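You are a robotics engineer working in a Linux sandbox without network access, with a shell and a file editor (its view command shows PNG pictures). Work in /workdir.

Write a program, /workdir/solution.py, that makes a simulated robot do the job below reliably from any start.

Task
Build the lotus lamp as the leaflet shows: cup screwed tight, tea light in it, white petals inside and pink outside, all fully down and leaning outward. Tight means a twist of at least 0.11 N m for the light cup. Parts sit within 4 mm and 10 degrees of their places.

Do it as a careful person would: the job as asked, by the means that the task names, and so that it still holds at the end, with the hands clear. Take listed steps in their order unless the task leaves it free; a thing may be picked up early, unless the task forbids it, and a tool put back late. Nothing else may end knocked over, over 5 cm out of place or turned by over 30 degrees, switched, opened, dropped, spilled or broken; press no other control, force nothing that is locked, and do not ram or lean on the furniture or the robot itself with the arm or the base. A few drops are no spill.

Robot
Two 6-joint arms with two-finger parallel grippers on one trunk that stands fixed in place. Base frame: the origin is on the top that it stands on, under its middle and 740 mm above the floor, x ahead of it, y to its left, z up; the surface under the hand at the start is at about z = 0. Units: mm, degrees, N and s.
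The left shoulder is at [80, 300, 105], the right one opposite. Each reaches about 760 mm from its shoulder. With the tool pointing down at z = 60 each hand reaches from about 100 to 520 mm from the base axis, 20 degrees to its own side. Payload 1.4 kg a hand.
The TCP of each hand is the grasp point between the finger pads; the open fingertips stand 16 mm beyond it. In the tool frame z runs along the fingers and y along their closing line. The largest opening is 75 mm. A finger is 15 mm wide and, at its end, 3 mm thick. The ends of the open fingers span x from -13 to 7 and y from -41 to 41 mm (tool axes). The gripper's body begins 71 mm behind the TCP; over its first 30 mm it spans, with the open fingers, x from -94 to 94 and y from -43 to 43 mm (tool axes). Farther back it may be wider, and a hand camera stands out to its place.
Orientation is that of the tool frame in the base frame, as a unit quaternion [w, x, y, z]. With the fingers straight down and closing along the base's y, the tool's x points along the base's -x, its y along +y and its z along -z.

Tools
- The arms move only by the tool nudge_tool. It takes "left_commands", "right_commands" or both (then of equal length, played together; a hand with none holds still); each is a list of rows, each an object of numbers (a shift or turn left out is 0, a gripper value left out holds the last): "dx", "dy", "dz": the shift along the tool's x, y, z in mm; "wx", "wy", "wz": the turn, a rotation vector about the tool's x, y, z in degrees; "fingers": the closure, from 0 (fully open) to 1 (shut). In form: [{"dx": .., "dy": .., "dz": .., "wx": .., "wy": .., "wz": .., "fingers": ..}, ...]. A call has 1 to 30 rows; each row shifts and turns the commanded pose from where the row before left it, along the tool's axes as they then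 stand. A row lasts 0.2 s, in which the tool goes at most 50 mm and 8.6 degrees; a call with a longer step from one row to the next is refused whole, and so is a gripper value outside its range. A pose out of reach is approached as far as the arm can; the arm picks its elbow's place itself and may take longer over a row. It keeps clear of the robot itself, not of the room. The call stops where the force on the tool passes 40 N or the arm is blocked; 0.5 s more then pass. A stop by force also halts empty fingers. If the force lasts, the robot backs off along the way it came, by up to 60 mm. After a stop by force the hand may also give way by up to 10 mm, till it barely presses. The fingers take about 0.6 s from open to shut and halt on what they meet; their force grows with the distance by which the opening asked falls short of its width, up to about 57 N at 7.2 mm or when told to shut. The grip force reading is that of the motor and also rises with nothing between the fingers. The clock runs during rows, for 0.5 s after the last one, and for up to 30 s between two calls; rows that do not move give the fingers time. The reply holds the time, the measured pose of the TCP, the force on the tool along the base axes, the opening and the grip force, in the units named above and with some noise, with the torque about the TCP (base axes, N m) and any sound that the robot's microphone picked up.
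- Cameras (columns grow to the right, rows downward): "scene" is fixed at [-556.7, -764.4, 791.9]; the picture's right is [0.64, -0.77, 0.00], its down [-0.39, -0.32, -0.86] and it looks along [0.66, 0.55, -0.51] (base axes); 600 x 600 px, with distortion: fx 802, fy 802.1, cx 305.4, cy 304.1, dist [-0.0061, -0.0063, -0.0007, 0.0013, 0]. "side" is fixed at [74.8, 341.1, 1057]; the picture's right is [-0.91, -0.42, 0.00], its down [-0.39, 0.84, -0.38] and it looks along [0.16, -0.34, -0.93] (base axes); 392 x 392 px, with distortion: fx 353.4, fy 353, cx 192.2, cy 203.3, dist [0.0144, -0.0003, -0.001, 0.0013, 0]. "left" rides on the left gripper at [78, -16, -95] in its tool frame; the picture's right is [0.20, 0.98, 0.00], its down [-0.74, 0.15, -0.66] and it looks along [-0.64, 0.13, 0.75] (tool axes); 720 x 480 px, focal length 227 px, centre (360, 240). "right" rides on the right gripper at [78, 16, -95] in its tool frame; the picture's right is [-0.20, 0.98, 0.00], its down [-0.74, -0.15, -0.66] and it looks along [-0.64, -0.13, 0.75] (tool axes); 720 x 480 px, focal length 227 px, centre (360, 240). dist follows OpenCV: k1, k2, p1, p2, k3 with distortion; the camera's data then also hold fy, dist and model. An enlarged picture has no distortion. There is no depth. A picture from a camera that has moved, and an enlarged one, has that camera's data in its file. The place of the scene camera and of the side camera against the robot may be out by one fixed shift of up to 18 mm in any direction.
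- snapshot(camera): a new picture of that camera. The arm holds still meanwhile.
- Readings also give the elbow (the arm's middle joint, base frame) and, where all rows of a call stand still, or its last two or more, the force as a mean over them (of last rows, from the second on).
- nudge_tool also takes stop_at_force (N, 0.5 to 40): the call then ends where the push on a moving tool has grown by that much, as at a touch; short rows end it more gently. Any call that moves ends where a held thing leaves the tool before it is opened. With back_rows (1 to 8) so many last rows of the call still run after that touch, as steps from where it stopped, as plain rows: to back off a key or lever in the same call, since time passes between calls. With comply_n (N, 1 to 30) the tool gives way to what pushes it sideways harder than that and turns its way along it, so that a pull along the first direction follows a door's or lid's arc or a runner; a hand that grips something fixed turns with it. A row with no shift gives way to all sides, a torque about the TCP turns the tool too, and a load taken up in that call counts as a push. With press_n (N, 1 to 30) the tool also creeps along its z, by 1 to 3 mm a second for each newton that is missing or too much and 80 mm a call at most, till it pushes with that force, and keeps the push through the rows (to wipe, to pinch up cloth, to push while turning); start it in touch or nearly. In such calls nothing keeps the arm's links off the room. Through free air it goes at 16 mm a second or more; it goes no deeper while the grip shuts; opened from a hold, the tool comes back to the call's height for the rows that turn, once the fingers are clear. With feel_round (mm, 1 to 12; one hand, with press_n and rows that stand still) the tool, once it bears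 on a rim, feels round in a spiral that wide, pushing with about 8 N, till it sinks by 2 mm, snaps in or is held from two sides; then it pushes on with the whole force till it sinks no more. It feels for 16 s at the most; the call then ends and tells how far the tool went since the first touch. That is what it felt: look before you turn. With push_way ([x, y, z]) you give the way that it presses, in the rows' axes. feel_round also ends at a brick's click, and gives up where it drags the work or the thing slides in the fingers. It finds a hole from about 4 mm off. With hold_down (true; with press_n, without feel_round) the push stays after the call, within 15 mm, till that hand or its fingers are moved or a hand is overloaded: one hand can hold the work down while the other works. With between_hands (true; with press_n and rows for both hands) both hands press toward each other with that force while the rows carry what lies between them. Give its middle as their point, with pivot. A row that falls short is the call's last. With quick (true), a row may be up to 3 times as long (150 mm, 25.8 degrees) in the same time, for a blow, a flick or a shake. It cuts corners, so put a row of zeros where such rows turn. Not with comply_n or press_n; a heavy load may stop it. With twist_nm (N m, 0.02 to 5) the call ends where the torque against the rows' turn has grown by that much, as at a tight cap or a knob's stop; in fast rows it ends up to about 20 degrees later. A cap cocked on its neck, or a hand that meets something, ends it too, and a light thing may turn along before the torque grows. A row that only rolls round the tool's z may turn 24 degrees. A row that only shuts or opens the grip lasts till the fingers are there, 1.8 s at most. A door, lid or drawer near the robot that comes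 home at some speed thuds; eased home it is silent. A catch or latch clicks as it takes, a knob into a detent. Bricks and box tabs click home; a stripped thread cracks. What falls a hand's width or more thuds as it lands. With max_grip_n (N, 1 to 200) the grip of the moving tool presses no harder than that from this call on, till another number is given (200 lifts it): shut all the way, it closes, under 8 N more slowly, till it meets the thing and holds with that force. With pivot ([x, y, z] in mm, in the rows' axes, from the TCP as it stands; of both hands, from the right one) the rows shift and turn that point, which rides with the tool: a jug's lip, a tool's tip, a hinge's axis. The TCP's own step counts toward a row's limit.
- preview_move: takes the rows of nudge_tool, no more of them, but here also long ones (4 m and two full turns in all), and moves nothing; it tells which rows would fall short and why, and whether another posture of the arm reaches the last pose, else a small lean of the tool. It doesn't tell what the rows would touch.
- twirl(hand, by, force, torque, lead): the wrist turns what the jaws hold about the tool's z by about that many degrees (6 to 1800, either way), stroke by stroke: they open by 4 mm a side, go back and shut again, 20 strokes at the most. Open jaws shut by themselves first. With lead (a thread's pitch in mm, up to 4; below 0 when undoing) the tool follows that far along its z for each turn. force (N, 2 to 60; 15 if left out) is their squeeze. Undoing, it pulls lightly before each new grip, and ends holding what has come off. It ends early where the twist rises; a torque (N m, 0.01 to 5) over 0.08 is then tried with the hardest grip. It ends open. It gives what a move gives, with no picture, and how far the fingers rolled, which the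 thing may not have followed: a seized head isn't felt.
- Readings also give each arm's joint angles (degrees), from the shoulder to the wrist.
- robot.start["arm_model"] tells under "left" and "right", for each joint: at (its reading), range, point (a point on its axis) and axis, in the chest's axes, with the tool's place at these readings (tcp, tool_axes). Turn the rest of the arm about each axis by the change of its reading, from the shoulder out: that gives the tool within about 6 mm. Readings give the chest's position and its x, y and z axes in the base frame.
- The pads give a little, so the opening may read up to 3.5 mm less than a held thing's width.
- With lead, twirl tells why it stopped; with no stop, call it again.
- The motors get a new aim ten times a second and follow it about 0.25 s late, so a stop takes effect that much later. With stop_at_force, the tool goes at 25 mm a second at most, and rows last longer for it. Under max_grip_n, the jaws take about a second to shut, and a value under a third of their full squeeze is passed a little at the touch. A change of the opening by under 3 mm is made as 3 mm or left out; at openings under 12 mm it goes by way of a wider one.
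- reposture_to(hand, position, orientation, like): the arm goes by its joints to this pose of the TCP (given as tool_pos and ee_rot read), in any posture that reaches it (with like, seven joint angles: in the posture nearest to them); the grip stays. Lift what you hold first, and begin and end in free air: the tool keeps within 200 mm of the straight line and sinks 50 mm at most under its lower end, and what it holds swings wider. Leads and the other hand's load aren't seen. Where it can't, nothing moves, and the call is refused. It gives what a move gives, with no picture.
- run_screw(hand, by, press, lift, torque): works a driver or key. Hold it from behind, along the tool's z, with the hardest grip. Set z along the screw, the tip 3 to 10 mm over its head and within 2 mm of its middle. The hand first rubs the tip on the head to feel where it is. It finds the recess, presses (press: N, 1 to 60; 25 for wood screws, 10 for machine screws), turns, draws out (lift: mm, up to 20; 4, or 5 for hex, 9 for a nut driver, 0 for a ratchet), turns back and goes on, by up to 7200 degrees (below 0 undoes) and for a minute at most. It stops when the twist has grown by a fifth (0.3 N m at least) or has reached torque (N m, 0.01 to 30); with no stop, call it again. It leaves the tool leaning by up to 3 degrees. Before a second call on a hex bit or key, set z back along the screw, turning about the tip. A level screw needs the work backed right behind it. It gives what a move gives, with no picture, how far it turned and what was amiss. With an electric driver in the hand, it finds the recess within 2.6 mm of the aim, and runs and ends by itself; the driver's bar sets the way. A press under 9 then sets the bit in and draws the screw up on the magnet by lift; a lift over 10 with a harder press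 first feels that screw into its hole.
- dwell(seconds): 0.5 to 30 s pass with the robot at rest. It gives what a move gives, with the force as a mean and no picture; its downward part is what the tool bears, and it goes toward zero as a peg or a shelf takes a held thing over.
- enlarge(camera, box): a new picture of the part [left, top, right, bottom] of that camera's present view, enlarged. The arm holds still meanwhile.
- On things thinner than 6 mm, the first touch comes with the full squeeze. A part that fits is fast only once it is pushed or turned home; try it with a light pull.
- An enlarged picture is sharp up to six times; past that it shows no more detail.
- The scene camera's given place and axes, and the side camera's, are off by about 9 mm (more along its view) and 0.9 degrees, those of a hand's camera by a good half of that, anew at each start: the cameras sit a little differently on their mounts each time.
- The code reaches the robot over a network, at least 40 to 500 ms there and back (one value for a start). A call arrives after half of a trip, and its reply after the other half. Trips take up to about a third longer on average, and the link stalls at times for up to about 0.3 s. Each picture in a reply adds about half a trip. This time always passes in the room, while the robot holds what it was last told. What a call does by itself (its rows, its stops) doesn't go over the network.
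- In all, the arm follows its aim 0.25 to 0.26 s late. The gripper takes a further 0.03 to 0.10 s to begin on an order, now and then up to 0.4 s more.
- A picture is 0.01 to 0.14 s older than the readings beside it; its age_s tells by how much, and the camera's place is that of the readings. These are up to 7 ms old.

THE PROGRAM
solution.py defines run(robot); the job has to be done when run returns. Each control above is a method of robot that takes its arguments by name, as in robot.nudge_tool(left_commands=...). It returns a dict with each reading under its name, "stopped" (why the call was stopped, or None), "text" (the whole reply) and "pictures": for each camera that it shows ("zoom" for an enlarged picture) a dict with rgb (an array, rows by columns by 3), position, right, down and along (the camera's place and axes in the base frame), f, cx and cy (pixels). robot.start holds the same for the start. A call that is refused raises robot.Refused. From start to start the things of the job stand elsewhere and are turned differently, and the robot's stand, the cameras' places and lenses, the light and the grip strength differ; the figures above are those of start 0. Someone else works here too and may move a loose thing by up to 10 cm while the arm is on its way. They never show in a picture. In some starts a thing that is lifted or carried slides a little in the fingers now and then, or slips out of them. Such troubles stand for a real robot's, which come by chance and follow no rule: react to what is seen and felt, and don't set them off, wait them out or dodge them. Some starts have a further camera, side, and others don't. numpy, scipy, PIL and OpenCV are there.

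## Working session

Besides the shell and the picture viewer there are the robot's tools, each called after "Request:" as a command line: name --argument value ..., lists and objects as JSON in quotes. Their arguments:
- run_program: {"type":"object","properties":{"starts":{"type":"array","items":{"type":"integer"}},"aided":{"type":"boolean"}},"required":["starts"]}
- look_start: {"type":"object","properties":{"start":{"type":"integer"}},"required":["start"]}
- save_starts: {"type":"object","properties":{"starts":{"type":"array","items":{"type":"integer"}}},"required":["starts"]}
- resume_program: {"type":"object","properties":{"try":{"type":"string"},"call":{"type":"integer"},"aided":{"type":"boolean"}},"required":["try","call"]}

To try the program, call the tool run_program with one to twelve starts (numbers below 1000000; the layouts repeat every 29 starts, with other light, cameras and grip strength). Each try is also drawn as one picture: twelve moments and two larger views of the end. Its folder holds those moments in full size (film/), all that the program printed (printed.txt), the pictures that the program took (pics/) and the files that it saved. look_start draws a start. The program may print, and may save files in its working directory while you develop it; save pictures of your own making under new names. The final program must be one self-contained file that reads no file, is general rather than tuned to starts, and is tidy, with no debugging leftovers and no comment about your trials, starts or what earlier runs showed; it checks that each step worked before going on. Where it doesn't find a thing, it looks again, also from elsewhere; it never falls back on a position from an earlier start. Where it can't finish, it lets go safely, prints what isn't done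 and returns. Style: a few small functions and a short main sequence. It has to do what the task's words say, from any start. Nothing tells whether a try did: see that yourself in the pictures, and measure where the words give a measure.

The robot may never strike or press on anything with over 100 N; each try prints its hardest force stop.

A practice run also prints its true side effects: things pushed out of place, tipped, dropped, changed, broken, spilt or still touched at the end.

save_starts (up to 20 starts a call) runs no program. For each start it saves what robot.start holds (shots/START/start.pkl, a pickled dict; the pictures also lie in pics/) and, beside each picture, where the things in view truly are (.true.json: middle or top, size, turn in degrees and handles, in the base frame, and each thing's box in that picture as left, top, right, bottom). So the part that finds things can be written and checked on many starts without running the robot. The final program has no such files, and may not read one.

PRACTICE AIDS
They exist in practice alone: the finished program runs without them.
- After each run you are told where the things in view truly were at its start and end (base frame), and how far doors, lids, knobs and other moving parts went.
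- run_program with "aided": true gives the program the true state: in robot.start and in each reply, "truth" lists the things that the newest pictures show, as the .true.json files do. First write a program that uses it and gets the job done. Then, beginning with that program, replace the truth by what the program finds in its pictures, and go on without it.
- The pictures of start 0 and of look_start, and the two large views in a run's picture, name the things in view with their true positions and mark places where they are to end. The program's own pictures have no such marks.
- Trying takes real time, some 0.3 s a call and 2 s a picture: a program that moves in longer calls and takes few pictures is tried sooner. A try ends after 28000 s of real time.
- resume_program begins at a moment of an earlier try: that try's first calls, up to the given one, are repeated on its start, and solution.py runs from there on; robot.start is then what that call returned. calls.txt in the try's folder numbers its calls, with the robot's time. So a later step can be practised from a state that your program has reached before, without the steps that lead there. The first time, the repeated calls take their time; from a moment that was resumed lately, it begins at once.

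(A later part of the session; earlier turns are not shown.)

```bash
cd /workdir && cat src/f_cell.py src/g_setup.py src/g_survey.py
```

```text
# ---------------------------------------------------------------- moving and looking

LEAN = .45      # of the leaflet


def joint_line(start, end, step):
    count = int(norm((end - start) * LEVERS) / step) + 1
    return np.linspace(start, end, count + 1)[1:]


def ball_gaps(centres, radii, others, other_radii):
    """For each ball, the gap to the nearest of the others."""
    gaps = np.full(centres.shape[:-1], 99.)
    reach = radii[:, None] + 30
    near = ((centres > (others - other_radii[:, None]).min(0) - reach)
            & (centres < (others + other_radii[:, None]).max(0) + reach)).all(-1)
    gaps[near] = (cdist(centres[near], others) - other_radii).min(1)
    return np.where(near, gaps - radii, 99.)


def in_sight(eyes, points, centres, radii, beyond=0.):
    """For each eye and point: whether the line through them misses the balls, up to so far beyond the point."""
    seen = np.zeros((len(eyes), len(points)), bool)
    for k, offsets in enumerate(centres - eyes[:, None]):
        rays = points - eyes[k]
        along = unit(rays) @ offsets.T
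        hit = along > np.sqrt(np.maximum((offsets ** 2).sum(1) - radii ** 2, 0))
        seen[k] = ~(hit & (along < norm(rays)[:, None] + beyond)).any(1)
    return seen


class Cell:
    """The robot in its room. It moves the arms clear of all that is known to be there."""
    MAST = np.vstack([circle(45, 20), circle(45, 60), *[circle(30, z, 12) for z in range(80, 500, 20)]])

    def __init__(self, robot):
        self.robot = robot
        self.arms = [Arm(name, robot.start) for name in ('left', 'right')]
        self.middle = 0.    # of the strip of the table that is surveyed
        self.forget(100.)

    def forget(self, height):
        """Takes the table for unknown: the arms then stay so high above it, and well before the leaflet."""
        self.floor, self.wall, self.obstacles = height, 500., {}
        self.put('mast', self.MAST)

    def other(self, arm):
        return self.arms[arm is self.arms[0]]

    def put(self, key, points):
        """Enters an obstacle; with None, takes it out."""
        self.obstacles.pop(key, None)
        if points is not None:
            self.obstacles[key] = points
        self.tree = cKDTree(np.vstack(list(self.obstacles.values())))

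    def room_gaps(self, points):
        """Distances from the table, the things on it, the leaflet behind them and whatever is beside the surveyed strip."""
        x, y, z = np.moveaxis(points, -1, 0)
        beside = np.maximum(610 - abs(y - self.middle), z - np.clip(x - 200, 80, 300))
        gaps = np.minimum.reduce([z - self.floor, .9 * (self.wall + LEAN * z - x), beside])
        low = (z < 220) | (x < 120) | (x > 500)
        gaps[low] = np.minimum(gaps[low], self.tree.query(points[low], distance_upper_bound=80)[0])
        return gaps

    def clearance(self, arm, q, width=None, ahead=False):
        """The least gap of the arm and its load at these joint angles; more room is left far from the fingertips.
        For planning `ahead`, the load is left out and the other arm is taken as parked."""
        other = self.other(arm)
        centres, radii = arm.balls(q, width)
        radii = radii + arm.padding
        own = norm(centres[..., 64:90:2, None, :] - centres[..., None, 98:, :]) - radii[64:90:2, None] - radii[98:]
        centres, radii = centres[..., :101, :], radii[:101]
        if arm.load and not ahead:
            centres = np.concatenate([centres, apply(arm.tool(q) @ arm.hold, arm.load.balls)], -2)
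            radii = np.r_[radii, np.full(len(arm.load.balls), 2.)]
        gaps = np.minimum(self.room_gaps(centres) - radii,
                          ball_gaps(centres, radii, *(other.balls(other.rest) if ahead else other.body())))
        wrist = apply(turn('z', -q[..., 0]) @ chain(q)[4], np.zeros(3))[..., 0]
        guard = arm.guard(q, arm.width if width is None else width)
        return np.minimum.reduce([gaps.min(-1), own.min((-1, -2)) + 15, 3 * (guard - 3), wrist - 40])

    def command(self, mover, tool, **arguments):
        try:
            reply = dict(getattr(self.robot, tool)(**arguments))
        except self.robot.Refused as refusal:
            raise Trouble('a move was refused: %s' % refusal) from None
        if 'out of reach' in reply['text']:
            reply['stopped'] = reply['stopped'] or 'out of reach'
        for arm in self.arms:
            arm.read(reply)
            if reply['stopped'] and arm is mover or max(apart(arm.aim, arm.reading) / np.array([20, 5])) > 1:
                arm.aim = arm.reading
        for arm in self.arms:
            if arm.load and (arm.width < 3.5 or arm is mover and 'left the tool' in reply['text']):
                part, arm.load = arm.load, None
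                raise Trouble('the %s slipped out of the fingers' % part.name)
        return reply

    def follow(self, arm, path, **options):
        """Drives through these joint angles, a row each. Tells why it stopped, or None."""
        for poses in np.array_split(arm.shoulder @ chain(np.array(path))[-1], (len(path) + 29) // 30):
            steps = twist(inv(np.concatenate([[arm.aim], poses[:-1]])) @ poses)
            arm.aim = poses[-1]
            stopped = self.rows(arm, [dict(zip(('dx', 'dy', 'dz', 'wx', 'wy', 'wz'), step)) for step in steps.tolist()], **options)
            if stopped:
                return stopped
        return None

    def rows(self, arm, rows, **options):
        return self.command(arm, 'nudge_tool', **{arm.name + '_commands': rows}, **options)['stopped']

    def open_to(self, arm, width):
        arm.pinching, arm.load = False, None
        self.rows(arm, [{'fingers': float(np.clip(1 - width / 75, 0, 1))}])

    def shut(self, arm, force):
        arm.pinching = True
        self.rows(arm, [{'fingers': 1.}], max_grip_n=force)

    def slide(self, arm, pose, step=20., **options):
        """Moves the tool straight to a true pose."""
        path, spare = arm.solve(between(arm.tool(arm.goal()), pose, step, min(step, 7)))
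        if spare.min() < -2:
            raise NoWay('the straight way leaves the reach of the arm')
        return self.follow(arm, path, **options)

    def withdraw(self, arm, pose):
        """Moves the tool straight toward a true pose, as far as the arm reaches."""
        path, spare = arm.solve(between(arm.tool(arm.goal()), pose, 10, 5))
        within = np.minimum.accumulate(np.minimum(spare + 2, arm.guard(path, arm.width))) > 0
        if within.any():
            self.follow(arm, path[within])

    def settle(self, arm, pose, point):
        """Makes up for the joints' friction, which keeps this point of the tool from its place at that pose."""
        for _ in range(2):
            miss = apply(pose, point) - apply(arm.tool(), point)
            if 1.2 < norm(miss) < 6:
                self.slide(arm, shift(*miss) @ arm.tool(arm.goal()))

    def come_down(self, arm, pose, point, rounds):
        """Brings this point of the tool down to its place at that pose, and tells the aim that does so.
        Friction holds each joint back against its last motion, so the same way is gone again with that lag made up for."""
        goal, above = arm.solve(shift(z=[0, 9]) @ pose)[0]
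        run_up = np.copysign(np.maximum(abs(above - goal), STICKING), above - goal) * np.array([1, 1, .6, .3, 0])[:, None]
        aim = pose
        for _ in range(rounds):
            self.follow(arm, arm.solve(aim)[0] + run_up)
            miss = apply(pose, point) - apply(arm.tool(), point)
            aim = shift(*np.clip(miss, -5, 5)) @ aim
            if norm(miss[:2]) < .45:
                break
        return shift(0, 0, miss[2]) @ arm.tool(arm.goal())

    def route(self, arm, goal):
        """Joint angles to pass on a free way to the goal."""
        ends = np.array([arm.q, goal])
        tight = np.minimum(self.clearance(arm, ends), 12) - 1.5
        if tight[1] < -4:
            raise NoWay('no room for the %s arm at its goal' % arm.name)

        def free(start, end):
            path = joint_line(start, end, 10)
            wanted = np.minimum((tight + .1 * norm((path[:, None] - ends) * LEVERS)).min(1), 12)
            return all((self.clearance(arm, path[i::4]) > wanted[i::4]).all() for i in range(min(4, len(path))))

        if free(*ends):
            return [goal]
        trees = [[[end]] for end in ends]
        for attempt in range(500):
            spread = np.array([10, 12, 12, 15, 15, 20]) * (.5 + attempt / 50) ** .5
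            share = RNG.choice([0, .5, 1])
            via = np.clip(ends[0] + share * (ends[1] - ends[0]) + [0, -12, 0, 0, 0, 0] + spread * RNG.normal(size=6), LOW + 3, HIGH - 3)
            if self.clearance(arm, via) < 12 or via[2] < 22 or not 10 < via[1:4].sum() < 270:
                continue
            ways = [next((way + [via] for way in [tree[0], *sorted(tree[1:], key=lambda w: norm((w[-1] - via) * LEVERS))[:2]]
                          if free(way[-1], via)), None) for tree in trees]
            if all(ways):
                return ways[0][1:] + ways[1][-2::-1]
            for tree, way in zip(trees, ways):
                tree += [way] if way else []
        raise NoWay('no free way for the %s arm' % arm.name)

    def travel(self, arm, goal, opening=None):
        """Goes to these joint angles by a free way, with the fingers so far open."""
        if opening is not None and opening < arm.width - 1:
            self.open_to(arm, opening)
        path, start = [], arm.goal()
        for end in self.route(arm, goal):
            shares = np.linspace(0, 1, 101)
            poses = chain(start + shares[:, None] * (end - start))[-1]
            distance, angle = apart(poses[:-1], poses[1:])
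            effort = np.r_[0, np.cumsum(np.maximum(distance / 45, angle / 8))]
            shares = np.interp(np.linspace(0, effort[-1], int(effort[-1]) + 2)[1:], effort, shares)
            path += [*(start + shares[:, None] * (end - start)), end]
            start = end
        stopped = self.follow(arm, path[:-1])
        if stopped or max(apart(arm.tool(), arm.tool(goal)) / np.array([18, 5])) > 1:
            raise Trouble('the %s arm was held up: %s' % (arm.name, stopped))
        if opening is not None and opening > arm.width + 1:
            self.open_to(arm, opening)

    def park(self, arm):
        if not arm.parked():
            self.travel(arm, arm.rest)

    def look(self, arm, target=None, radius=None):
        """A picture from the arm's camera, enlarged around the target if there is one."""
        if target is None:
            picture = self.robot.snapshot(camera=arm.name)['pictures'][arm.name]
        else:
            x, y, z = apply(inv(arm.camera(arm.q)), target)
            half = np.clip(227 * radius * norm([x, y, z]) / z ** 2, 40, 240) * np.array([1.5, 1])
            middle = np.clip(227 * np.array([x, y]) / z + (360, 240), half, (720, 480) - half)
            box = [int(edge) for edge in (*(middle - half), *(middle + half))]
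            picture = self.robot.enlarge(camera=arm.name, box=box)['pictures']['zoom']
        view = View(arm, picture)
        for body in self.arms:
            centres, radii = body.balls(body.q)
            for name, lump in LUMPS.items():
                if body is not arm or name != 'camera':
                    view.hide(centres[lump], radii[lump] * 1.15 + .7)
        return view

    def viewpoints(self, arm, target, near, far, elevation=30., count=4000):
        """Free joint angles from which the camera looks at the target, and the directions it is seen from."""
        ways = unit(RNG.normal(size=(count, 3)) + [0, 0, .7])
        ways = ways[ways[:, 2] > np.sin(np.radians(elevation))]
        roll, down, aside, distance = RNG.uniform((0, -28, -27, near), (360, -14, 27, far), (len(ways), 4)).T
        cameras = shift(*(target + ways * distance[:, None]).T) @ facing(-ways) @ turn('z', roll) @ turn('y', aside) @ turn('x', down)
        q, spare = arm.solve(cameras @ inv(arm.eye()))
        q, ways, eyes = [values[spare > 4][:300] for values in (q, ways, cameras[:, :3, 3])]
        centres, radii = arm.balls(q)
        good = in_sight(eyes, target[None], centres[:, 93:], radii[93:] + 25)[:, 0] & (self.clearance(arm, q) > 14)
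        good &= ball_gaps(centres, radii + 15, *self.other(arm).body()).min(-1) > 25
        return q[good], ways[good]

    def visible(self, arm, eyes, points):
        """Which of the points the arm's camera sees from each of these places."""
        near = [apply(body.tool() @ body.hold, body.load.skin) for body in self.arms if body.load]
        near = np.vstack(near + [self.tree.data[self.tree.query_ball_point(points.mean(0), 130)]])
        near = near[(cdist(near, points).min(1) > 7) & (near[:, 2] > points[:, 2].min())]
        near = np.unique(np.round(near / 6) * 6, axis=0)
        centres, radii = self.other(arm).balls(self.other(arm).q)
        return in_sight(eyes, points, near, 4.5) & in_sight(eyes, points, centres, radii * 1.15 + 1, 1e3)


def telling_views(cell, arm, target, count):
    """Viewpoints on the base that together tell most about the arm's errors, in a short order."""
    q, _ = cell.viewpoints(arm, target, 150, max(300, norm(target - arm.shoulder[:3, 3]) - 250), 38, 12000)
    q = q[cell.visible(arm, arm.camera(q)[:, :3, 3], target + circle(40, count=6)).mean(1) > .8]
    if not len(q):
        raise Trouble('the %s arm cannot see the base' % arm.name)
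    top = shift(*target)
    seen = inv(arm.camera(q)) @ top
    slopes = np.stack([twist(inv(top) @ arm.camera(q, arm.errors + change) @ seen) for change in np.diag(Arm.DOUBT)], -1)
    slopes /= np.array([.4, .4, .5, .2, .2, .15])[:, None] * np.maximum(norm(seen[:, :3, 3]) / 200, 1)[:, None, None]
    gains, known, chosen = slopes.transpose(0, 2, 1) @ slopes, np.eye(len(Arm.DOUBT)), []
    for _ in range(count):
        best = np.linalg.slogdet(known + gains)[1].argmax()
        known, chosen = known + gains[best], chosen + [q[best]]
        gains[best] = 0
    return short_order(arm.q, chosen)


def short_order(start, stops):
    stops, ordered = list(stops), [start]
    while stops:
        ordered.append(stops.pop(np.argmin([abs(stop - ordered[-1]).max() for stop in stops])))
    return ordered[1:]


def search_base(cell, arm):
    """Looks over the table till the base is in view."""
    middle = np.array([400., 80, 50])
    for attempt in range(8):
        q, ways = cell.viewpoints(arm, middle + attempt * RNG.normal(0, 20, 3) * [1, 2, 0], 280, 420, 35)
        cell.travel(arm, q[(norm((q - arm.q) * LEVERS) - 500 * ways[:, 2]).argmin()])
        view = cell.look(arm)
        place = base_place(view, middle, 300)
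        if place is not None and place[0, 3] < 560:
            return place
    raise Trouble('the base is not to be seen')


def look_at_base(cell, arm, base):
    """A picture of the base from where the arm stands and the base's pose in it; wider if it isn't where it was."""
    for radius, within in ((105, 45), (230, 140)):
        view = cell.look(arm, apply(base, BASE.centre), radius)
        found = sight_base(view, base, within)
        if found:
            break
    return view, found


def find_base(cell, arm, base):
    """The pose that the base has now."""
    for attempt in range(5):
        guess = base if attempt < 2 else search_base(cell, arm) @ turn('z', twist(base)[5])
        q, ways = cell.viewpoints(arm, apply(guess, BASE.centre), 170, 380, 40)
        if len(q):
            cell.travel(arm, q[(norm((q - arm.q) * LEVERS) * RNG.uniform(1, 1 + attempt, len(q)) - 900 * ways[:, 2]).argmin()])
            _, found = look_at_base(cell, arm, guess)
            if found:
                return upright(found.pose)
    raise Trouble('the base cannot be measured')


def calibrate(cell):
    """Learns both arms' errors from many looks at the base, and returns the base's pose."""
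    sightings, base = [], None
    for arm, count in zip(cell.arms * 3, (2, 7, 6, 1, 3, 3)):
        cell.park(cell.other(arm))
        base = search_base(cell, arm) if base is None else base
        for q in telling_views(cell, arm, apply(base, BASE.centre), count):
            cell.travel(arm, q)
            view, found = look_at_base(cell, arm, base)
            if found:
                sightings.append(Sighting.of(view, found))
                base = upright(found.pose)
        if min(sum(s.arm is arm for s in sightings) for arm in cell.arms) < 6 or count > 3:
            continue
        cost, errors, base, misfits = adjust(cell.arms, sightings)
        if misfits.max() > 8:
            cost, errors, base, misfits = min((adjust(cell.arms, sightings, k) for k in range(1, len(sightings))), key=lambda r: r[0])
        if misfits.max() <= 8:
            cell.arms[0].errors, cell.arms[1].errors = errors
            return base
        sightings.pop(misfits.argmax())
    raise Trouble('the arms could not be calibrated')


# ---------------------------------------------------------------- surveying the table

def sharpness(eyes, points, seen):
    """For each eye and point: what a picture tells of the point's place, as an inverse covariance."""
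    rays = points - eyes[:, None]
    across = np.eye(3) - unit(rays)[..., :, None] * unit(rays)[..., None, :]
    return across * (seen / (.3 + norm(rays) / 500))[..., None, None] ** 2


def overviews(cell, arm, told, places, count=7):
    """Wide pictures that add most to what is `told` of the places on the arm's side of the table."""
    cell.park(cell.other(arm))
    cell.open_to(arm, 15)
    targets = grid((150, 320, 500), cell.middle + np.arange(-400, 401, 160), [0])
    q = np.vstack([cell.viewpoints(arm, target, 260, 400, 45, 600)[0][:30] for target in targets if target[1] * arm.side > -100])
    centres, radii = arm.balls(q)
    clear = (centres[:, :93, 2].min(1) > 170) & (abs(centres[:, :93, 1] - cell.middle).max(1) < 600)
    q, centres = q[clear], centres[clear]
    cameras = arm.camera(q)
    rays, eyes = apply(inv(cameras), places), cameras[:, :3, 3]
    seen = ((abs(rays[..., :2]) < rays[..., 2:] * [1.5, 1]).all(-1) & in_sight(eyes, places, centres[:, 1::2], radii[1::2] + 5)
            & in_sight(eyes, places, *[balls[90:] for balls in cell.other(arm).body()]))
    gains, chosen = sharpness(eyes, places, seen * unit(eyes[:, None] - places)[..., 2]), []
    for _ in range(count):
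        best = (np.linalg.slogdet(told + gains)[1] @ (places[:, 1] * arm.side > -100)).argmax()
        told += gains[best]
        chosen.append(q[best])
        gains[best] = 0
    for q in short_order(arm.q, chosen):
        cell.travel(arm, q)
        view = cell.look(arm)
        view.slack = 1.
        yield view


class Evidence:
    """For each little cube of the space over the table: the share of the pictures that show each colour there."""
    STEP, SHAPE = 4., (175, 311, 26)
    KINDS = dict(LOOKS, gold={YELLOW: 1, WOOD: 1}, table={TABLE: 1}, foreign={OTHER: 1, GREEN: 1})

    def __init__(self, views, middle):
        self.views, self.origin = views, np.array([24, middle - 620, 1])
        places = self.origin + self.STEP * grid(*map(range, self.SHAPE[:2]), [0])
        values = np.array([[looks.get(kind, 0) for kind in range(HIDDEN)] for looks in self.KINDS.values()])
        shares = np.zeros((len(values), len(places), self.SHAPE[2]), np.float32)
        for layer in range(self.SHAPE[2]):
            points, votes = places + (0, 0, self.STEP * layer), np.zeros((HIDDEN + 1, len(places)))
            for view in views:
                votes[view.colours(points), np.arange(len(points))] += np.minimum(view.scale(points), 1) ** 2
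            shares[..., layer] = values @ votes[:HIDDEN] / (votes[:HIDDEN].sum(0) + .1)
        self.shares = dict(zip(self.KINDS, shares.reshape(-1, *self.SHAPE)))
        self.places = places.reshape(*self.SHAPE[:2], 3)[..., :2]
        self.solid = self.shares['table'] < .01

    def cubes(self, points):
        return tuple(np.clip(np.rint((points - self.origin) / self.STEP).astype(int), 0, np.array(self.SHAPE) - 1).T)

    def footprint(self, points):
        """The places on the table under these points, with a margin."""
        marks = np.zeros(self.SHAPE[:2], bool)
        marks[self.cubes(points)[:2]] = True
        return ndimage.binary_fill_holes(ndimage.maximum_filter(marks, 5))

    def explain(self, points):
        """Clears the colours at, over and under the points of a thing that is known."""
        marks = np.zeros(self.SHAPE, bool)
        marks[self.cubes(points)] = True
        marks = ndimage.maximum_filter(marks, (3, 3, 11))
        for kind in ('white', 'pink', 'gold', 'table'):
            self.shares[kind][marks] = 0

    def best(self, part, near):
        """How well the part can explain the colours near that point (at most 1), and at which pose."""
        fields = [(self.shares[colour] - self.shares['table'], self.shares[colour]) for colour, _, _ in part.probes]
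        middle = shift(*-part.probes[0][1].mean(0))

        def sample(field, points):
            return ndimage.map_coordinates(field, np.moveaxis((points - self.origin) / self.STEP, -1, 0), order=1, mode='nearest')

        def score(poses):
            inside, outside = [np.concatenate([sample(field[k], apply(poses @ middle, probe[1 + k]))
                                               for field, probe in zip(fields, part.probes)], -1) for k in (0, 1)]
            lowest = apply(poses @ middle, part.balls)[..., 2].min(-1)
            likely = np.minimum(.03 * lowest, 0) - .004 * np.maximum(lowest - 8, 0) + .06 * poses[..., 2, 2]
            return inside.mean(-1) - 1.3 * outside.mean(-1) + likely

        seeds = near + RNG.normal(size=(4000, 3)) * [9, 9, 9]
        poses = shift(*seeds.T) @ turn('z', RNG.uniform(0, 360, len(seeds))) @ turn('x', RNG.uniform(0, 360, len(seeds)))
        scores = score(poses)
        for step, keep in zip(np.geomspace(6, 1, 30), np.geomspace(120, 6, 30).astype(int)):
            poses = poses[np.argsort(-scores)[:keep]]
            tries = poses[:, None] @ motion(RNG.normal(size=(keep, 16, 6)) * step * [1, 1, 1, 2, 2, 3] * RNG.random((keep, 16, 1)))
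            tries[:, 0] = poses
            scores = score(tries)
            poses, scores = tries[np.arange(keep), scores.argmax(1)], scores.max(1)
        return scores.max(), Thing(part, poses[scores.argmax()] @ middle)

    def find(self, parts, allowed):
        """The likeliest things in the allowed places, one at most for each of these parts, which are of one colour."""
        found, untried = [], allowed.copy()
        like = self.shares[parts[0].probes[0][0]]
        for _ in range(len(parts) + 3):
            blobs = ndimage.uniform_filter(like - self.shares['table'], (6, 6, 3)) - .8 * ndimage.uniform_filter(like, (25, 25, 3))
            blobs = np.where(untried[..., None], blobs[..., :19] - .01 * np.arange(19), -1)
            spot = self.origin + self.STEP * np.array(np.unravel_index(blobs.argmax(), blobs.shape))
            untried &= norm(self.places - spot[:2]) > 15
            score, thing = max((self.best(part, spot) for part in dict.fromkeys(parts)), key=lambda item: item[0])
            if score > .3:
                fitted = best_fit(thing.part, thing.part.guesses(thing.pose), self.views, (8, 6, 4, 3, 2, 2))
                self.explain(np.vstack([thing.skin(), apply(fitted.pose, thing.part.skin)]))
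                if allowed[self.cubes(apply(fitted.pose, thing.part.centre))[:2]]:
                    found.append((score + fitted.share, Thing(thing.part, fitted.pose)))
        ranked = [thing for score, thing in sorted(found, key=lambda item: -item[0]) if score > .85]
        return [thing for part in dict.fromkeys(parts) for thing in [t for t in ranked if t.part is part][:parts.count(part)]]

    def racks(self):
        wood, racks = (self.shares['wood'] - self.shares['table'])[..., 6], []
        for _ in range(3):
            blobs = ndimage.uniform_filter(wood, 47, mode='constant', cval=-1)
            if blobs.max() > .6:
                place = self.places.reshape(-1, 2)[blobs.argmax()]
                guesses = [(shift(*place) @ turn('z', yaw), (9, 9, 1, .2, .2, 9)) for yaw in range(0, 180, 30)]
                found = best_fit(RACK, guesses, self.views, (16, 12, 8, 5, 3, 2))
                wood = np.where(norm(self.places - place) < 130, -1, wood)
                racks += [Thing(RACK, upright(found.pose))] if found.share > .5 else []
        return racks

    def foot(self, known):
        """Along the table: where the cards at the back begin, as the table is not seen any farther."""
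        covered = ndimage.minimum_filter1d(self.solid[..., 0] & ~known, 7, axis=0, origin=-3) & (self.places[..., 0] > 470)
        foot = np.where(covered, self.places[..., 0], 760).min(0)
        return ndimage.minimum_filter(ndimage.grey_closing(foot, 45), 9) - 2

    def clutter(self, known):
        """Points on the low things that are none of the known ones."""
        far = ~ndimage.maximum_filter(known, 11)[..., None]
        solid = (self.solid & (far | (self.shares['foreign'] > .6)))[..., 1:8]
        solid &= ndimage.uniform_filter(solid.astype(np.float32), 3) > .3
        solid &= ~ndimage.binary_erosion(np.pad(solid, ((0, 0), (0, 0), (1, 0)), constant_values=True))[..., 1:]
        return self.origin + self.STEP * (np.argwhere(solid) + (0, 0, 1))


def read_table(views, lamp, middle, wanted):
    """The wanted parts that these pictures show, and points on all else. `lamp` holds points on the lamp."""
    evidence = Evidence(views, middle)
    racks = evidence.racks()
    on_racks, on_lamp = evidence.footprint(np.vstack([Cell.MAST[:1]] + [rack.skin() for rack in racks])), evidence.footprint(lamp)
    evidence.explain(np.vstack([lamp, Cell.MAST[Cell.MAST[:, 2] < 100]]))
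    x, y = np.moveaxis(evidence.places, -1, 0)
    large = ndimage.grey_opening(evidence.solid[..., 1] & ~on_racks & ~on_lamp, 20, mode='nearest')
    on_mounts = (x < 105) & (abs(abs(y) - 300) < 110)
    allowed = ~ndimage.maximum_filter(large, 5) & ~on_mounts & (abs(y - middle) < 575)
    things = []
    for colour, places in (('pink', allowed), ('white', allowed), ('gold', allowed & ~on_racks & ~on_lamp)):
        parts = [part for part in wanted if part.probes[0][0] == colour]
        things += evidence.find(parts, places) if parts else []
    known = on_racks | on_lamp | evidence.footprint(np.vstack([lamp] + [thing.skin() for thing in things]))
    foot = evidence.foot(known)
    evidence.solid[on_lamp | (x > ndimage.minimum_filter(foot, 15) - 32)] = False
    cards = [np.c_[foot + LEAN * z, y[0], np.full(len(foot), z)][::2] for z in range(0, 280, 7)]
    return things, np.vstack([evidence.clutter(known)] + cards + [rack.skin() for rack in racks])
```

```bash
cd /workdir && cat src/h_grips.py src/i_hands.py
```

```text
# ---------------------------------------------------------------- ways to hold a part

TIP = 16.           # of the fingers, beyond the tool's point
APPROACH = 45.      # the last of the way to a part or a seat is straight
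PASS = 3.           # the cost of a hand-over
PLAY = {'wall': (2, .3, 2, .7, 1.5, .7), 'tab': (2.5, .7, 2.5, 6, 6, 6), 'blade': (2.5, .7, 2.5, 4, 8, 4)}


@dataclass(eq=False)
class Grip:
    name: str
    pose: np.ndarray    # of the tool in the part's frame
    width: float
    opening: float      # to come and go with
    cost: float


def grips_at(name, frame, width, depths, angles, cost=0.):
    """Grips that close along the frame's y, on its origin, from these directions and so deep."""
    return [Grip(name, frame @ turn('y', angle) @ turn('z', flip) @ shift(.4 * depth - 2, 0, depth - TIP),
                 width, min(width + 12, 75), cost + 12 / (depth + 2))
            for angle in angles for flip in (0, 180) for depth in depths]


@functools.cache
def grips_of(part):
    """A petal is held by its edges only: on something as thin as its faces the squeeze jumps and cracks it."""
    if not isinstance(part, Petal):
        width, height = (45.6, 22.) if part is CUP else (38., 19.)
        leans = (0, 12, 24, 36, 60, 90, 120, 150)
        return [grip for around in range(0, 180, 15) for lean in {*leans, *[-lean for lean in leans], 180}
                for grip in grips_at('wall', turn('z', around) @ shift(z=height), width, [6.], [180 + lean], min(abs(lean), 36) / 12)]
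    around = np.arange(0, 360, 10.)
    grips = grips_at('tab', shift(z=12) @ turn('z', 90), 18., (2., 4., 7.), around)
    for along, roll, depth in ((5, 0, 4.), (19, 0, 4.), (14, -13, 3.), (14, 13, 3.), (6, -13, 4.), (6, 13, 4.)):
        grips += grips_at('tab', shift(z=along) @ turn('z', 90 + roll), 18., [depth], around, .5 + abs(roll) / 9)
    corners = part.half(part.STATIONS, [1]).reshape(2, -1, 3).mean(0)
    for i, j in ((3, 3), (2, 3), (3, 2), (2, 4), (4, 2), (1, 4), (4, 1)):
        one, other = corners[i], corners[j] * [-1, 1, 1]
        frame = shift(*(one + other) / 2) @ facing(one - other) @ turn('x', 90)
        grips += grips_at('blade', frame, norm(one - other) + 1.5, (1.5, 4., 9.), around, .5 + abs(i - j) / 3)
    skin = cKDTree(part.skin)

    def roomy(grip):
        centres, radii = gripper_balls(1, [grip.width + 1] + [grip.opening] * 3)
        return (skin.query(apply(grip.pose @ shift(z=[0, -10, -25, -APPROACH]), centres), distance_upper_bound=40)[0] - radii).min() > -.3

    return [grip for grip in grips if roomy(grip)]


@functools.cache
def relays(part):
    """A few firm grips from all sides, for the way between two hand-overs."""
    least = {name: min((grip.cost for grip in grips_of(part) if grip.name == name), default=0) for name in PLAY}
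    return [grip for grip in grips_of(part) if grip.cost == least[grip.name]][::3]


def held(arm):
    """The grip as it has turned out."""
    return replace(arm.grip, pose=inv(arm.hold))


def options(cell, arm, grips, stations, enough):
    """The grips that have enough room at all stations, each with a cost. A station is the part's pose, how far the
    tool is drawn back, and how much wider than the grip the fingers stand (None: as wide as they come with)."""
    poses, widths, openings = [np.array([getattr(grip, key) for grip in grips]) for key in ('pose', 'width', 'opening')]
    solved = [arm.solve(pose @ poses @ shift(z=-back)) for pose, back, _ in stations]
    spare = np.min([spare for _, spare in solved], 0)
    gaps = np.where(spare > 1.5 + np.clip(enough, 0, 1.5), 99., -99.)
    for (q, _), (_, _, wider) in zip(solved, stations):
        left = gaps > enough
        if left.any():
            width = openings if wider is None else widths + wider
            gaps[left] = np.minimum(gaps[left], cell.clearance(arm, q[left], width[left], ahead=True))
    costs = np.interp(gaps, (-3, -1, 0, 1, 3, 8), (20, 8, 4, 2.2, 1, 0)) + 8 / spare.clip(1)
    return {grip: grip.cost + cost for grip, gap, cost in zip(grips, gaps, costs) if gap > enough}


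def picks(cell, arm, part, pose):
    stations = [(pose, back, None) for back in (0, 15, APPROACH)] + [(shift(z=up) @ pose, 0, 0) for up in (15, 35)]
    found = options(cell, arm, grips_of(part), stations, -2.5)
    return [(found[grip], grip) for name, most in (('wall', None), ('tab', 25), ('blade', 25))
            for grip in sorted((grip for grip in found if grip.name == name), key=found.get)[:most]]


def placings(cell, arm, pose, grips, enough):
    stations = [(pose, back, 7) for back in (0, 12, 25)] + [(shift(z=up) @ pose, 0, 0) for up in (20, APPROACH)]
    return options(cell, arm, grips, stations, enough)


def room_between(giver, given, taken):
    """The gap between two grippers on one part, while one comes and the other goes."""
    (first, first_radii), (second, second_radii) = gripper_balls(giver.side, given.opening), gripper_balls(-giver.side, taken.opening)
    return min((cdist(apply(given.pose @ shift(z=-gone), first), apply(taken.pose @ shift(z=-coming), second))
                - first_radii[:, None] - second_radii).min() for gone, coming in ((0, 0), (25, 0), (0, 25)))


MEETINGS = shift(*RNG.uniform((190, -130, 140), (400, 130, 320), (4000, 3)).T) @ motion(
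    np.c_[np.zeros((4000, 3)), Rotation.random(4000, RNG).as_rotvec(degrees=True)])


def meeting(cell, part, giver, given, taker, taken):
    """A pose of the part in free air at which both arms can hold it, or None."""
    if room_between(giver, given, taken) < 6:
        return None
    poses = MEETINGS @ shift(*-part.centre)
    spares = 22 - poses[:, 2, 3] / 30 + np.minimum(cdist(poses[:, :2, 3], cell.obstacles['lamp'][::40, :2]).min(1), 60) / 6
    for arm, grip, back in ((giver, given, 0), (taker, taken, 0), (giver, given, APPROACH), (taker, taken, APPROACH)):
        spares = np.minimum(spares, arm.solve(poses @ grip.pose @ shift(z=-back))[1])
        poses, spares = poses[spares > 8], spares[spares > 8]
    for pose in poses[np.argsort(-spares)[:10]]:
        q = [arm.solve(pose @ grip.pose @ shift(z=[0, -APPROACH]))[0] for arm, grip in ((giver, given), (taker, taken))]
        (first, first_radii), (second, second_radii) = giver.balls(q[0][0], 40), taker.balls(q[1][0], 40)
        gaps = cdist(first, second) - first_radii[:, None] - second_radii
        if min(gaps[90:].min(), gaps[:, 90:].min(), cell.room_gaps(apply(pose, part.balls)).min()) > 25 and all(
                cell.clearance(arm, angles, 60, ahead=True).min() > 20 for arm, angles in zip((giver, taker), q)):
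            return pose
    return None


def cheapest(cell, part, starts, ends):
    """The cheapest chain of grips from a start to an end, with a hand-over between any two, or None.
    A link is an arm, its grip, and where that is taken. `starts` holds costs and links, `ends` the costs of (arm, grip)."""
    least, order, done = min(ends.values(), default=0), itertools.count(), set()

    def entry(cost, links):
        return cost + ends.get(links[-1][:2], PASS + least), next(order), cost, links

    heap = sorted(entry(cost, [link]) for cost, link in starts)
    for _ in range(12000):
        if not heap or not ends:
            break
        _, _, cost, (*before, (arm, grip, where)) = heapq.heappop(heap)
        if (arm, grip) in done:
            continue
        where = meeting(cell, part, *before[-1][:2], arm, grip) if before else where
        if where is None:
            continue
        links, other = before + [(arm, grip, where)], cell.other(arm)
        if (arm, grip) in ends:
            return links
        done.add((arm, grip))
        for taken in [end for owner, end in ends if owner is other] + relays(part) * (len(links) < 3):
            if taken.name != grip.name or taken.name == 'wall':
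                heapq.heappush(heap, entry(cost + PASS + taken.cost, links + [(other, taken, None)]))
    return None


# ---------------------------------------------------------------- measuring, taking and passing parts

FINGERTIPS, PADS = np.array([0, 0, TIP]), np.array([0, 0, TIP - 5])
GRIP_FORCE = 20.


def plain_behind(eyes, points):
    """For each eye and point: whether the point is seen against the table, not the leaflet or the room."""
    rays = points - eyes[:, None]
    ground = points + rays * (points[:, 2] / np.maximum(-rays[..., 2], 1e-3))[..., None]
    return (ground[..., 0] > -50) & (ground[..., 0] < 550) & (abs(ground[..., 1]) < 700)


def close_views(cell, arm, points, radius, count=2, elevation=30., near=130.):
    """Enlarged pictures that best tell where these points are: so many, if the arm gets to enough places."""
    target, points = points.mean(0), points[::len(points) // 20 + 1]
    q = np.vstack([cell.viewpoints(arm, target, near + least, near + most, elevation)[0] for least, most in ((0, 100), (100, 290))])
    eyes = arm.camera(q)[:, :3, 3]
    seen = (cell.visible(arm, eyes, points) * (.3 + .7 * plain_behind(eyes, points))).mean(1)
    gains, told, views = sharpness(eyes, target[None], seen[:, None])[:, 0], np.eye(3) / 4, []
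    for _ in range(min(count + 3, len(q))):
        best = (np.linalg.slogdet(told + gains)[1] - norm((q - arm.q) * LEVERS) / 800).argmax()
        goal, gain, q, gains = q[best], gains[best], np.delete(q, best, 0), np.delete(gains, best, 0)
        try:
            cell.travel(arm, goal)
        except NoWay:
            continue
        told = told + gain
        views.append(cell.look(arm, target, radius))
        views[-1].slack = 1.2
        if len(views) == count:
            break
    return views


def size(part):
    return norm(part.skin - part.centre).max()


def sure(found):
    return found.share > .55 and found.count > 30


def measure(cell, arm, part, guesses):
    """The part's pose from close looks, and these."""
    views = []
    for more in (18, 45):
        views += close_views(cell, arm, apply(guesses[0][0], part.balls), size(part) + more)
        found = views and best_fit(part, guesses, views)
        if found and sure(found):
            return found.pose, views
        guesses = guesses + [(shift(*RNG.normal(0, 6, 3)) @ pose, doubt) for pose, doubt in guesses * 3]
    raise Trouble('the %s is not where it was' % part.name)


def holds(arm, more=(2, 2, 2, .7, .7, .7)):
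    """Poses that the part in the hand may have, each with its covariance: it can shift and swing between the pads."""
    tool = arm.tool()
    lever = apply(tool @ arm.hold, arm.load.centre) - apply(tool, PADS)
    slopes = np.kron(np.eye(2), tool[:3, :3])
    slopes[:3, 3:] = np.radians(np.cross(tool[:3, :3].T, lever)).T
    doubt = (slopes * np.square(PLAY[arm.grip.name])) @ slopes.T + np.diag(np.square(more))
    return [(tool @ shift(*PADS) @ turn('y', swing) @ shift(*-PADS) @ arm.hold, doubt) for swing in (0, -15, 15)]


def seize(cell, arm, part, pose, grip, views):
    """Goes to the part, looks once more, moves in and shuts the fingers on it."""
    cell.travel(arm, arm.solve(pose @ grip.pose @ shift(z=-APPROACH))[0], grip.opening)
    view = cell.look(arm, apply(pose, part.centre), size(part) + 10)
    if shown(part, pose, [view]) < .45:
        raise Trouble('the %s has been moved' % part.name)
    if plain_behind(view.pose[None, :3, 3], apply(pose, part.balls)).mean() > .7:
        view.slack = .4
        pose = fit(part, pose, views + [view], (3, 3, 3, 2, 2, 2), (4, 3, 2, 1.2, 1)).pose
    cell.slide(arm, pose @ grip.pose @ shift(z=-14), 12)
    if cell.slide(arm, pose @ grip.pose, 4, stop_at_force=25) and apart(arm.tool(), pose @ grip.pose)[0] > 4:
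        grip.cost += 3
        raise Trouble('the fingers met something on their way to the %s' % part.name)
    cell.settle(arm, pose @ grip.pose, FINGERTIPS)
    cell.shut(arm, GRIP_FORCE)
    if not -6 < arm.width - grip.width < 3:
        grip.cost += 3
        raise Trouble('the fingers missed the %s' % part.name)
    pads = shift(*PADS)
    slid = twist(inv(arm.tool() @ pads) @ pose @ grip.pose @ pads) * [1, 0, 1, 0, 1, 0]
    arm.load, arm.grip, arm.hold = part, grip, pads @ motion(slid) @ inv(grip.pose @ pads)


def let_go(cell, arm, wider=12., back=APPROACH):
    cell.open_to(arm, arm.grip.width + wider)
    cell.withdraw(arm, arm.tool(arm.goal()) @ shift(z=-back))


def hand_over(cell, giver, taken, place):
    """Passes the part to the other arm, unless it lies too far otherwise in the hand than planned. Returns who holds it."""
    part, taker = giver.load, cell.other(giver)
    cell.park(taker)
    cell.travel(giver, giver.solve(place @ inv(giver.hold))[0])
    pose, views = measure(cell, taker, part, holds(giver))
    giver.hold = inv(giver.tool()) @ pose
    if room_between(giver, held(giver), taken) < 2.5 or taker.solve(pose @ taken.pose @ shift(z=[0, -APPROACH]))[1].min() < 1:
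        return giver
    seize(cell, taker, part, pose, taken, views)
    let_go(cell, giver)
    return taker
```

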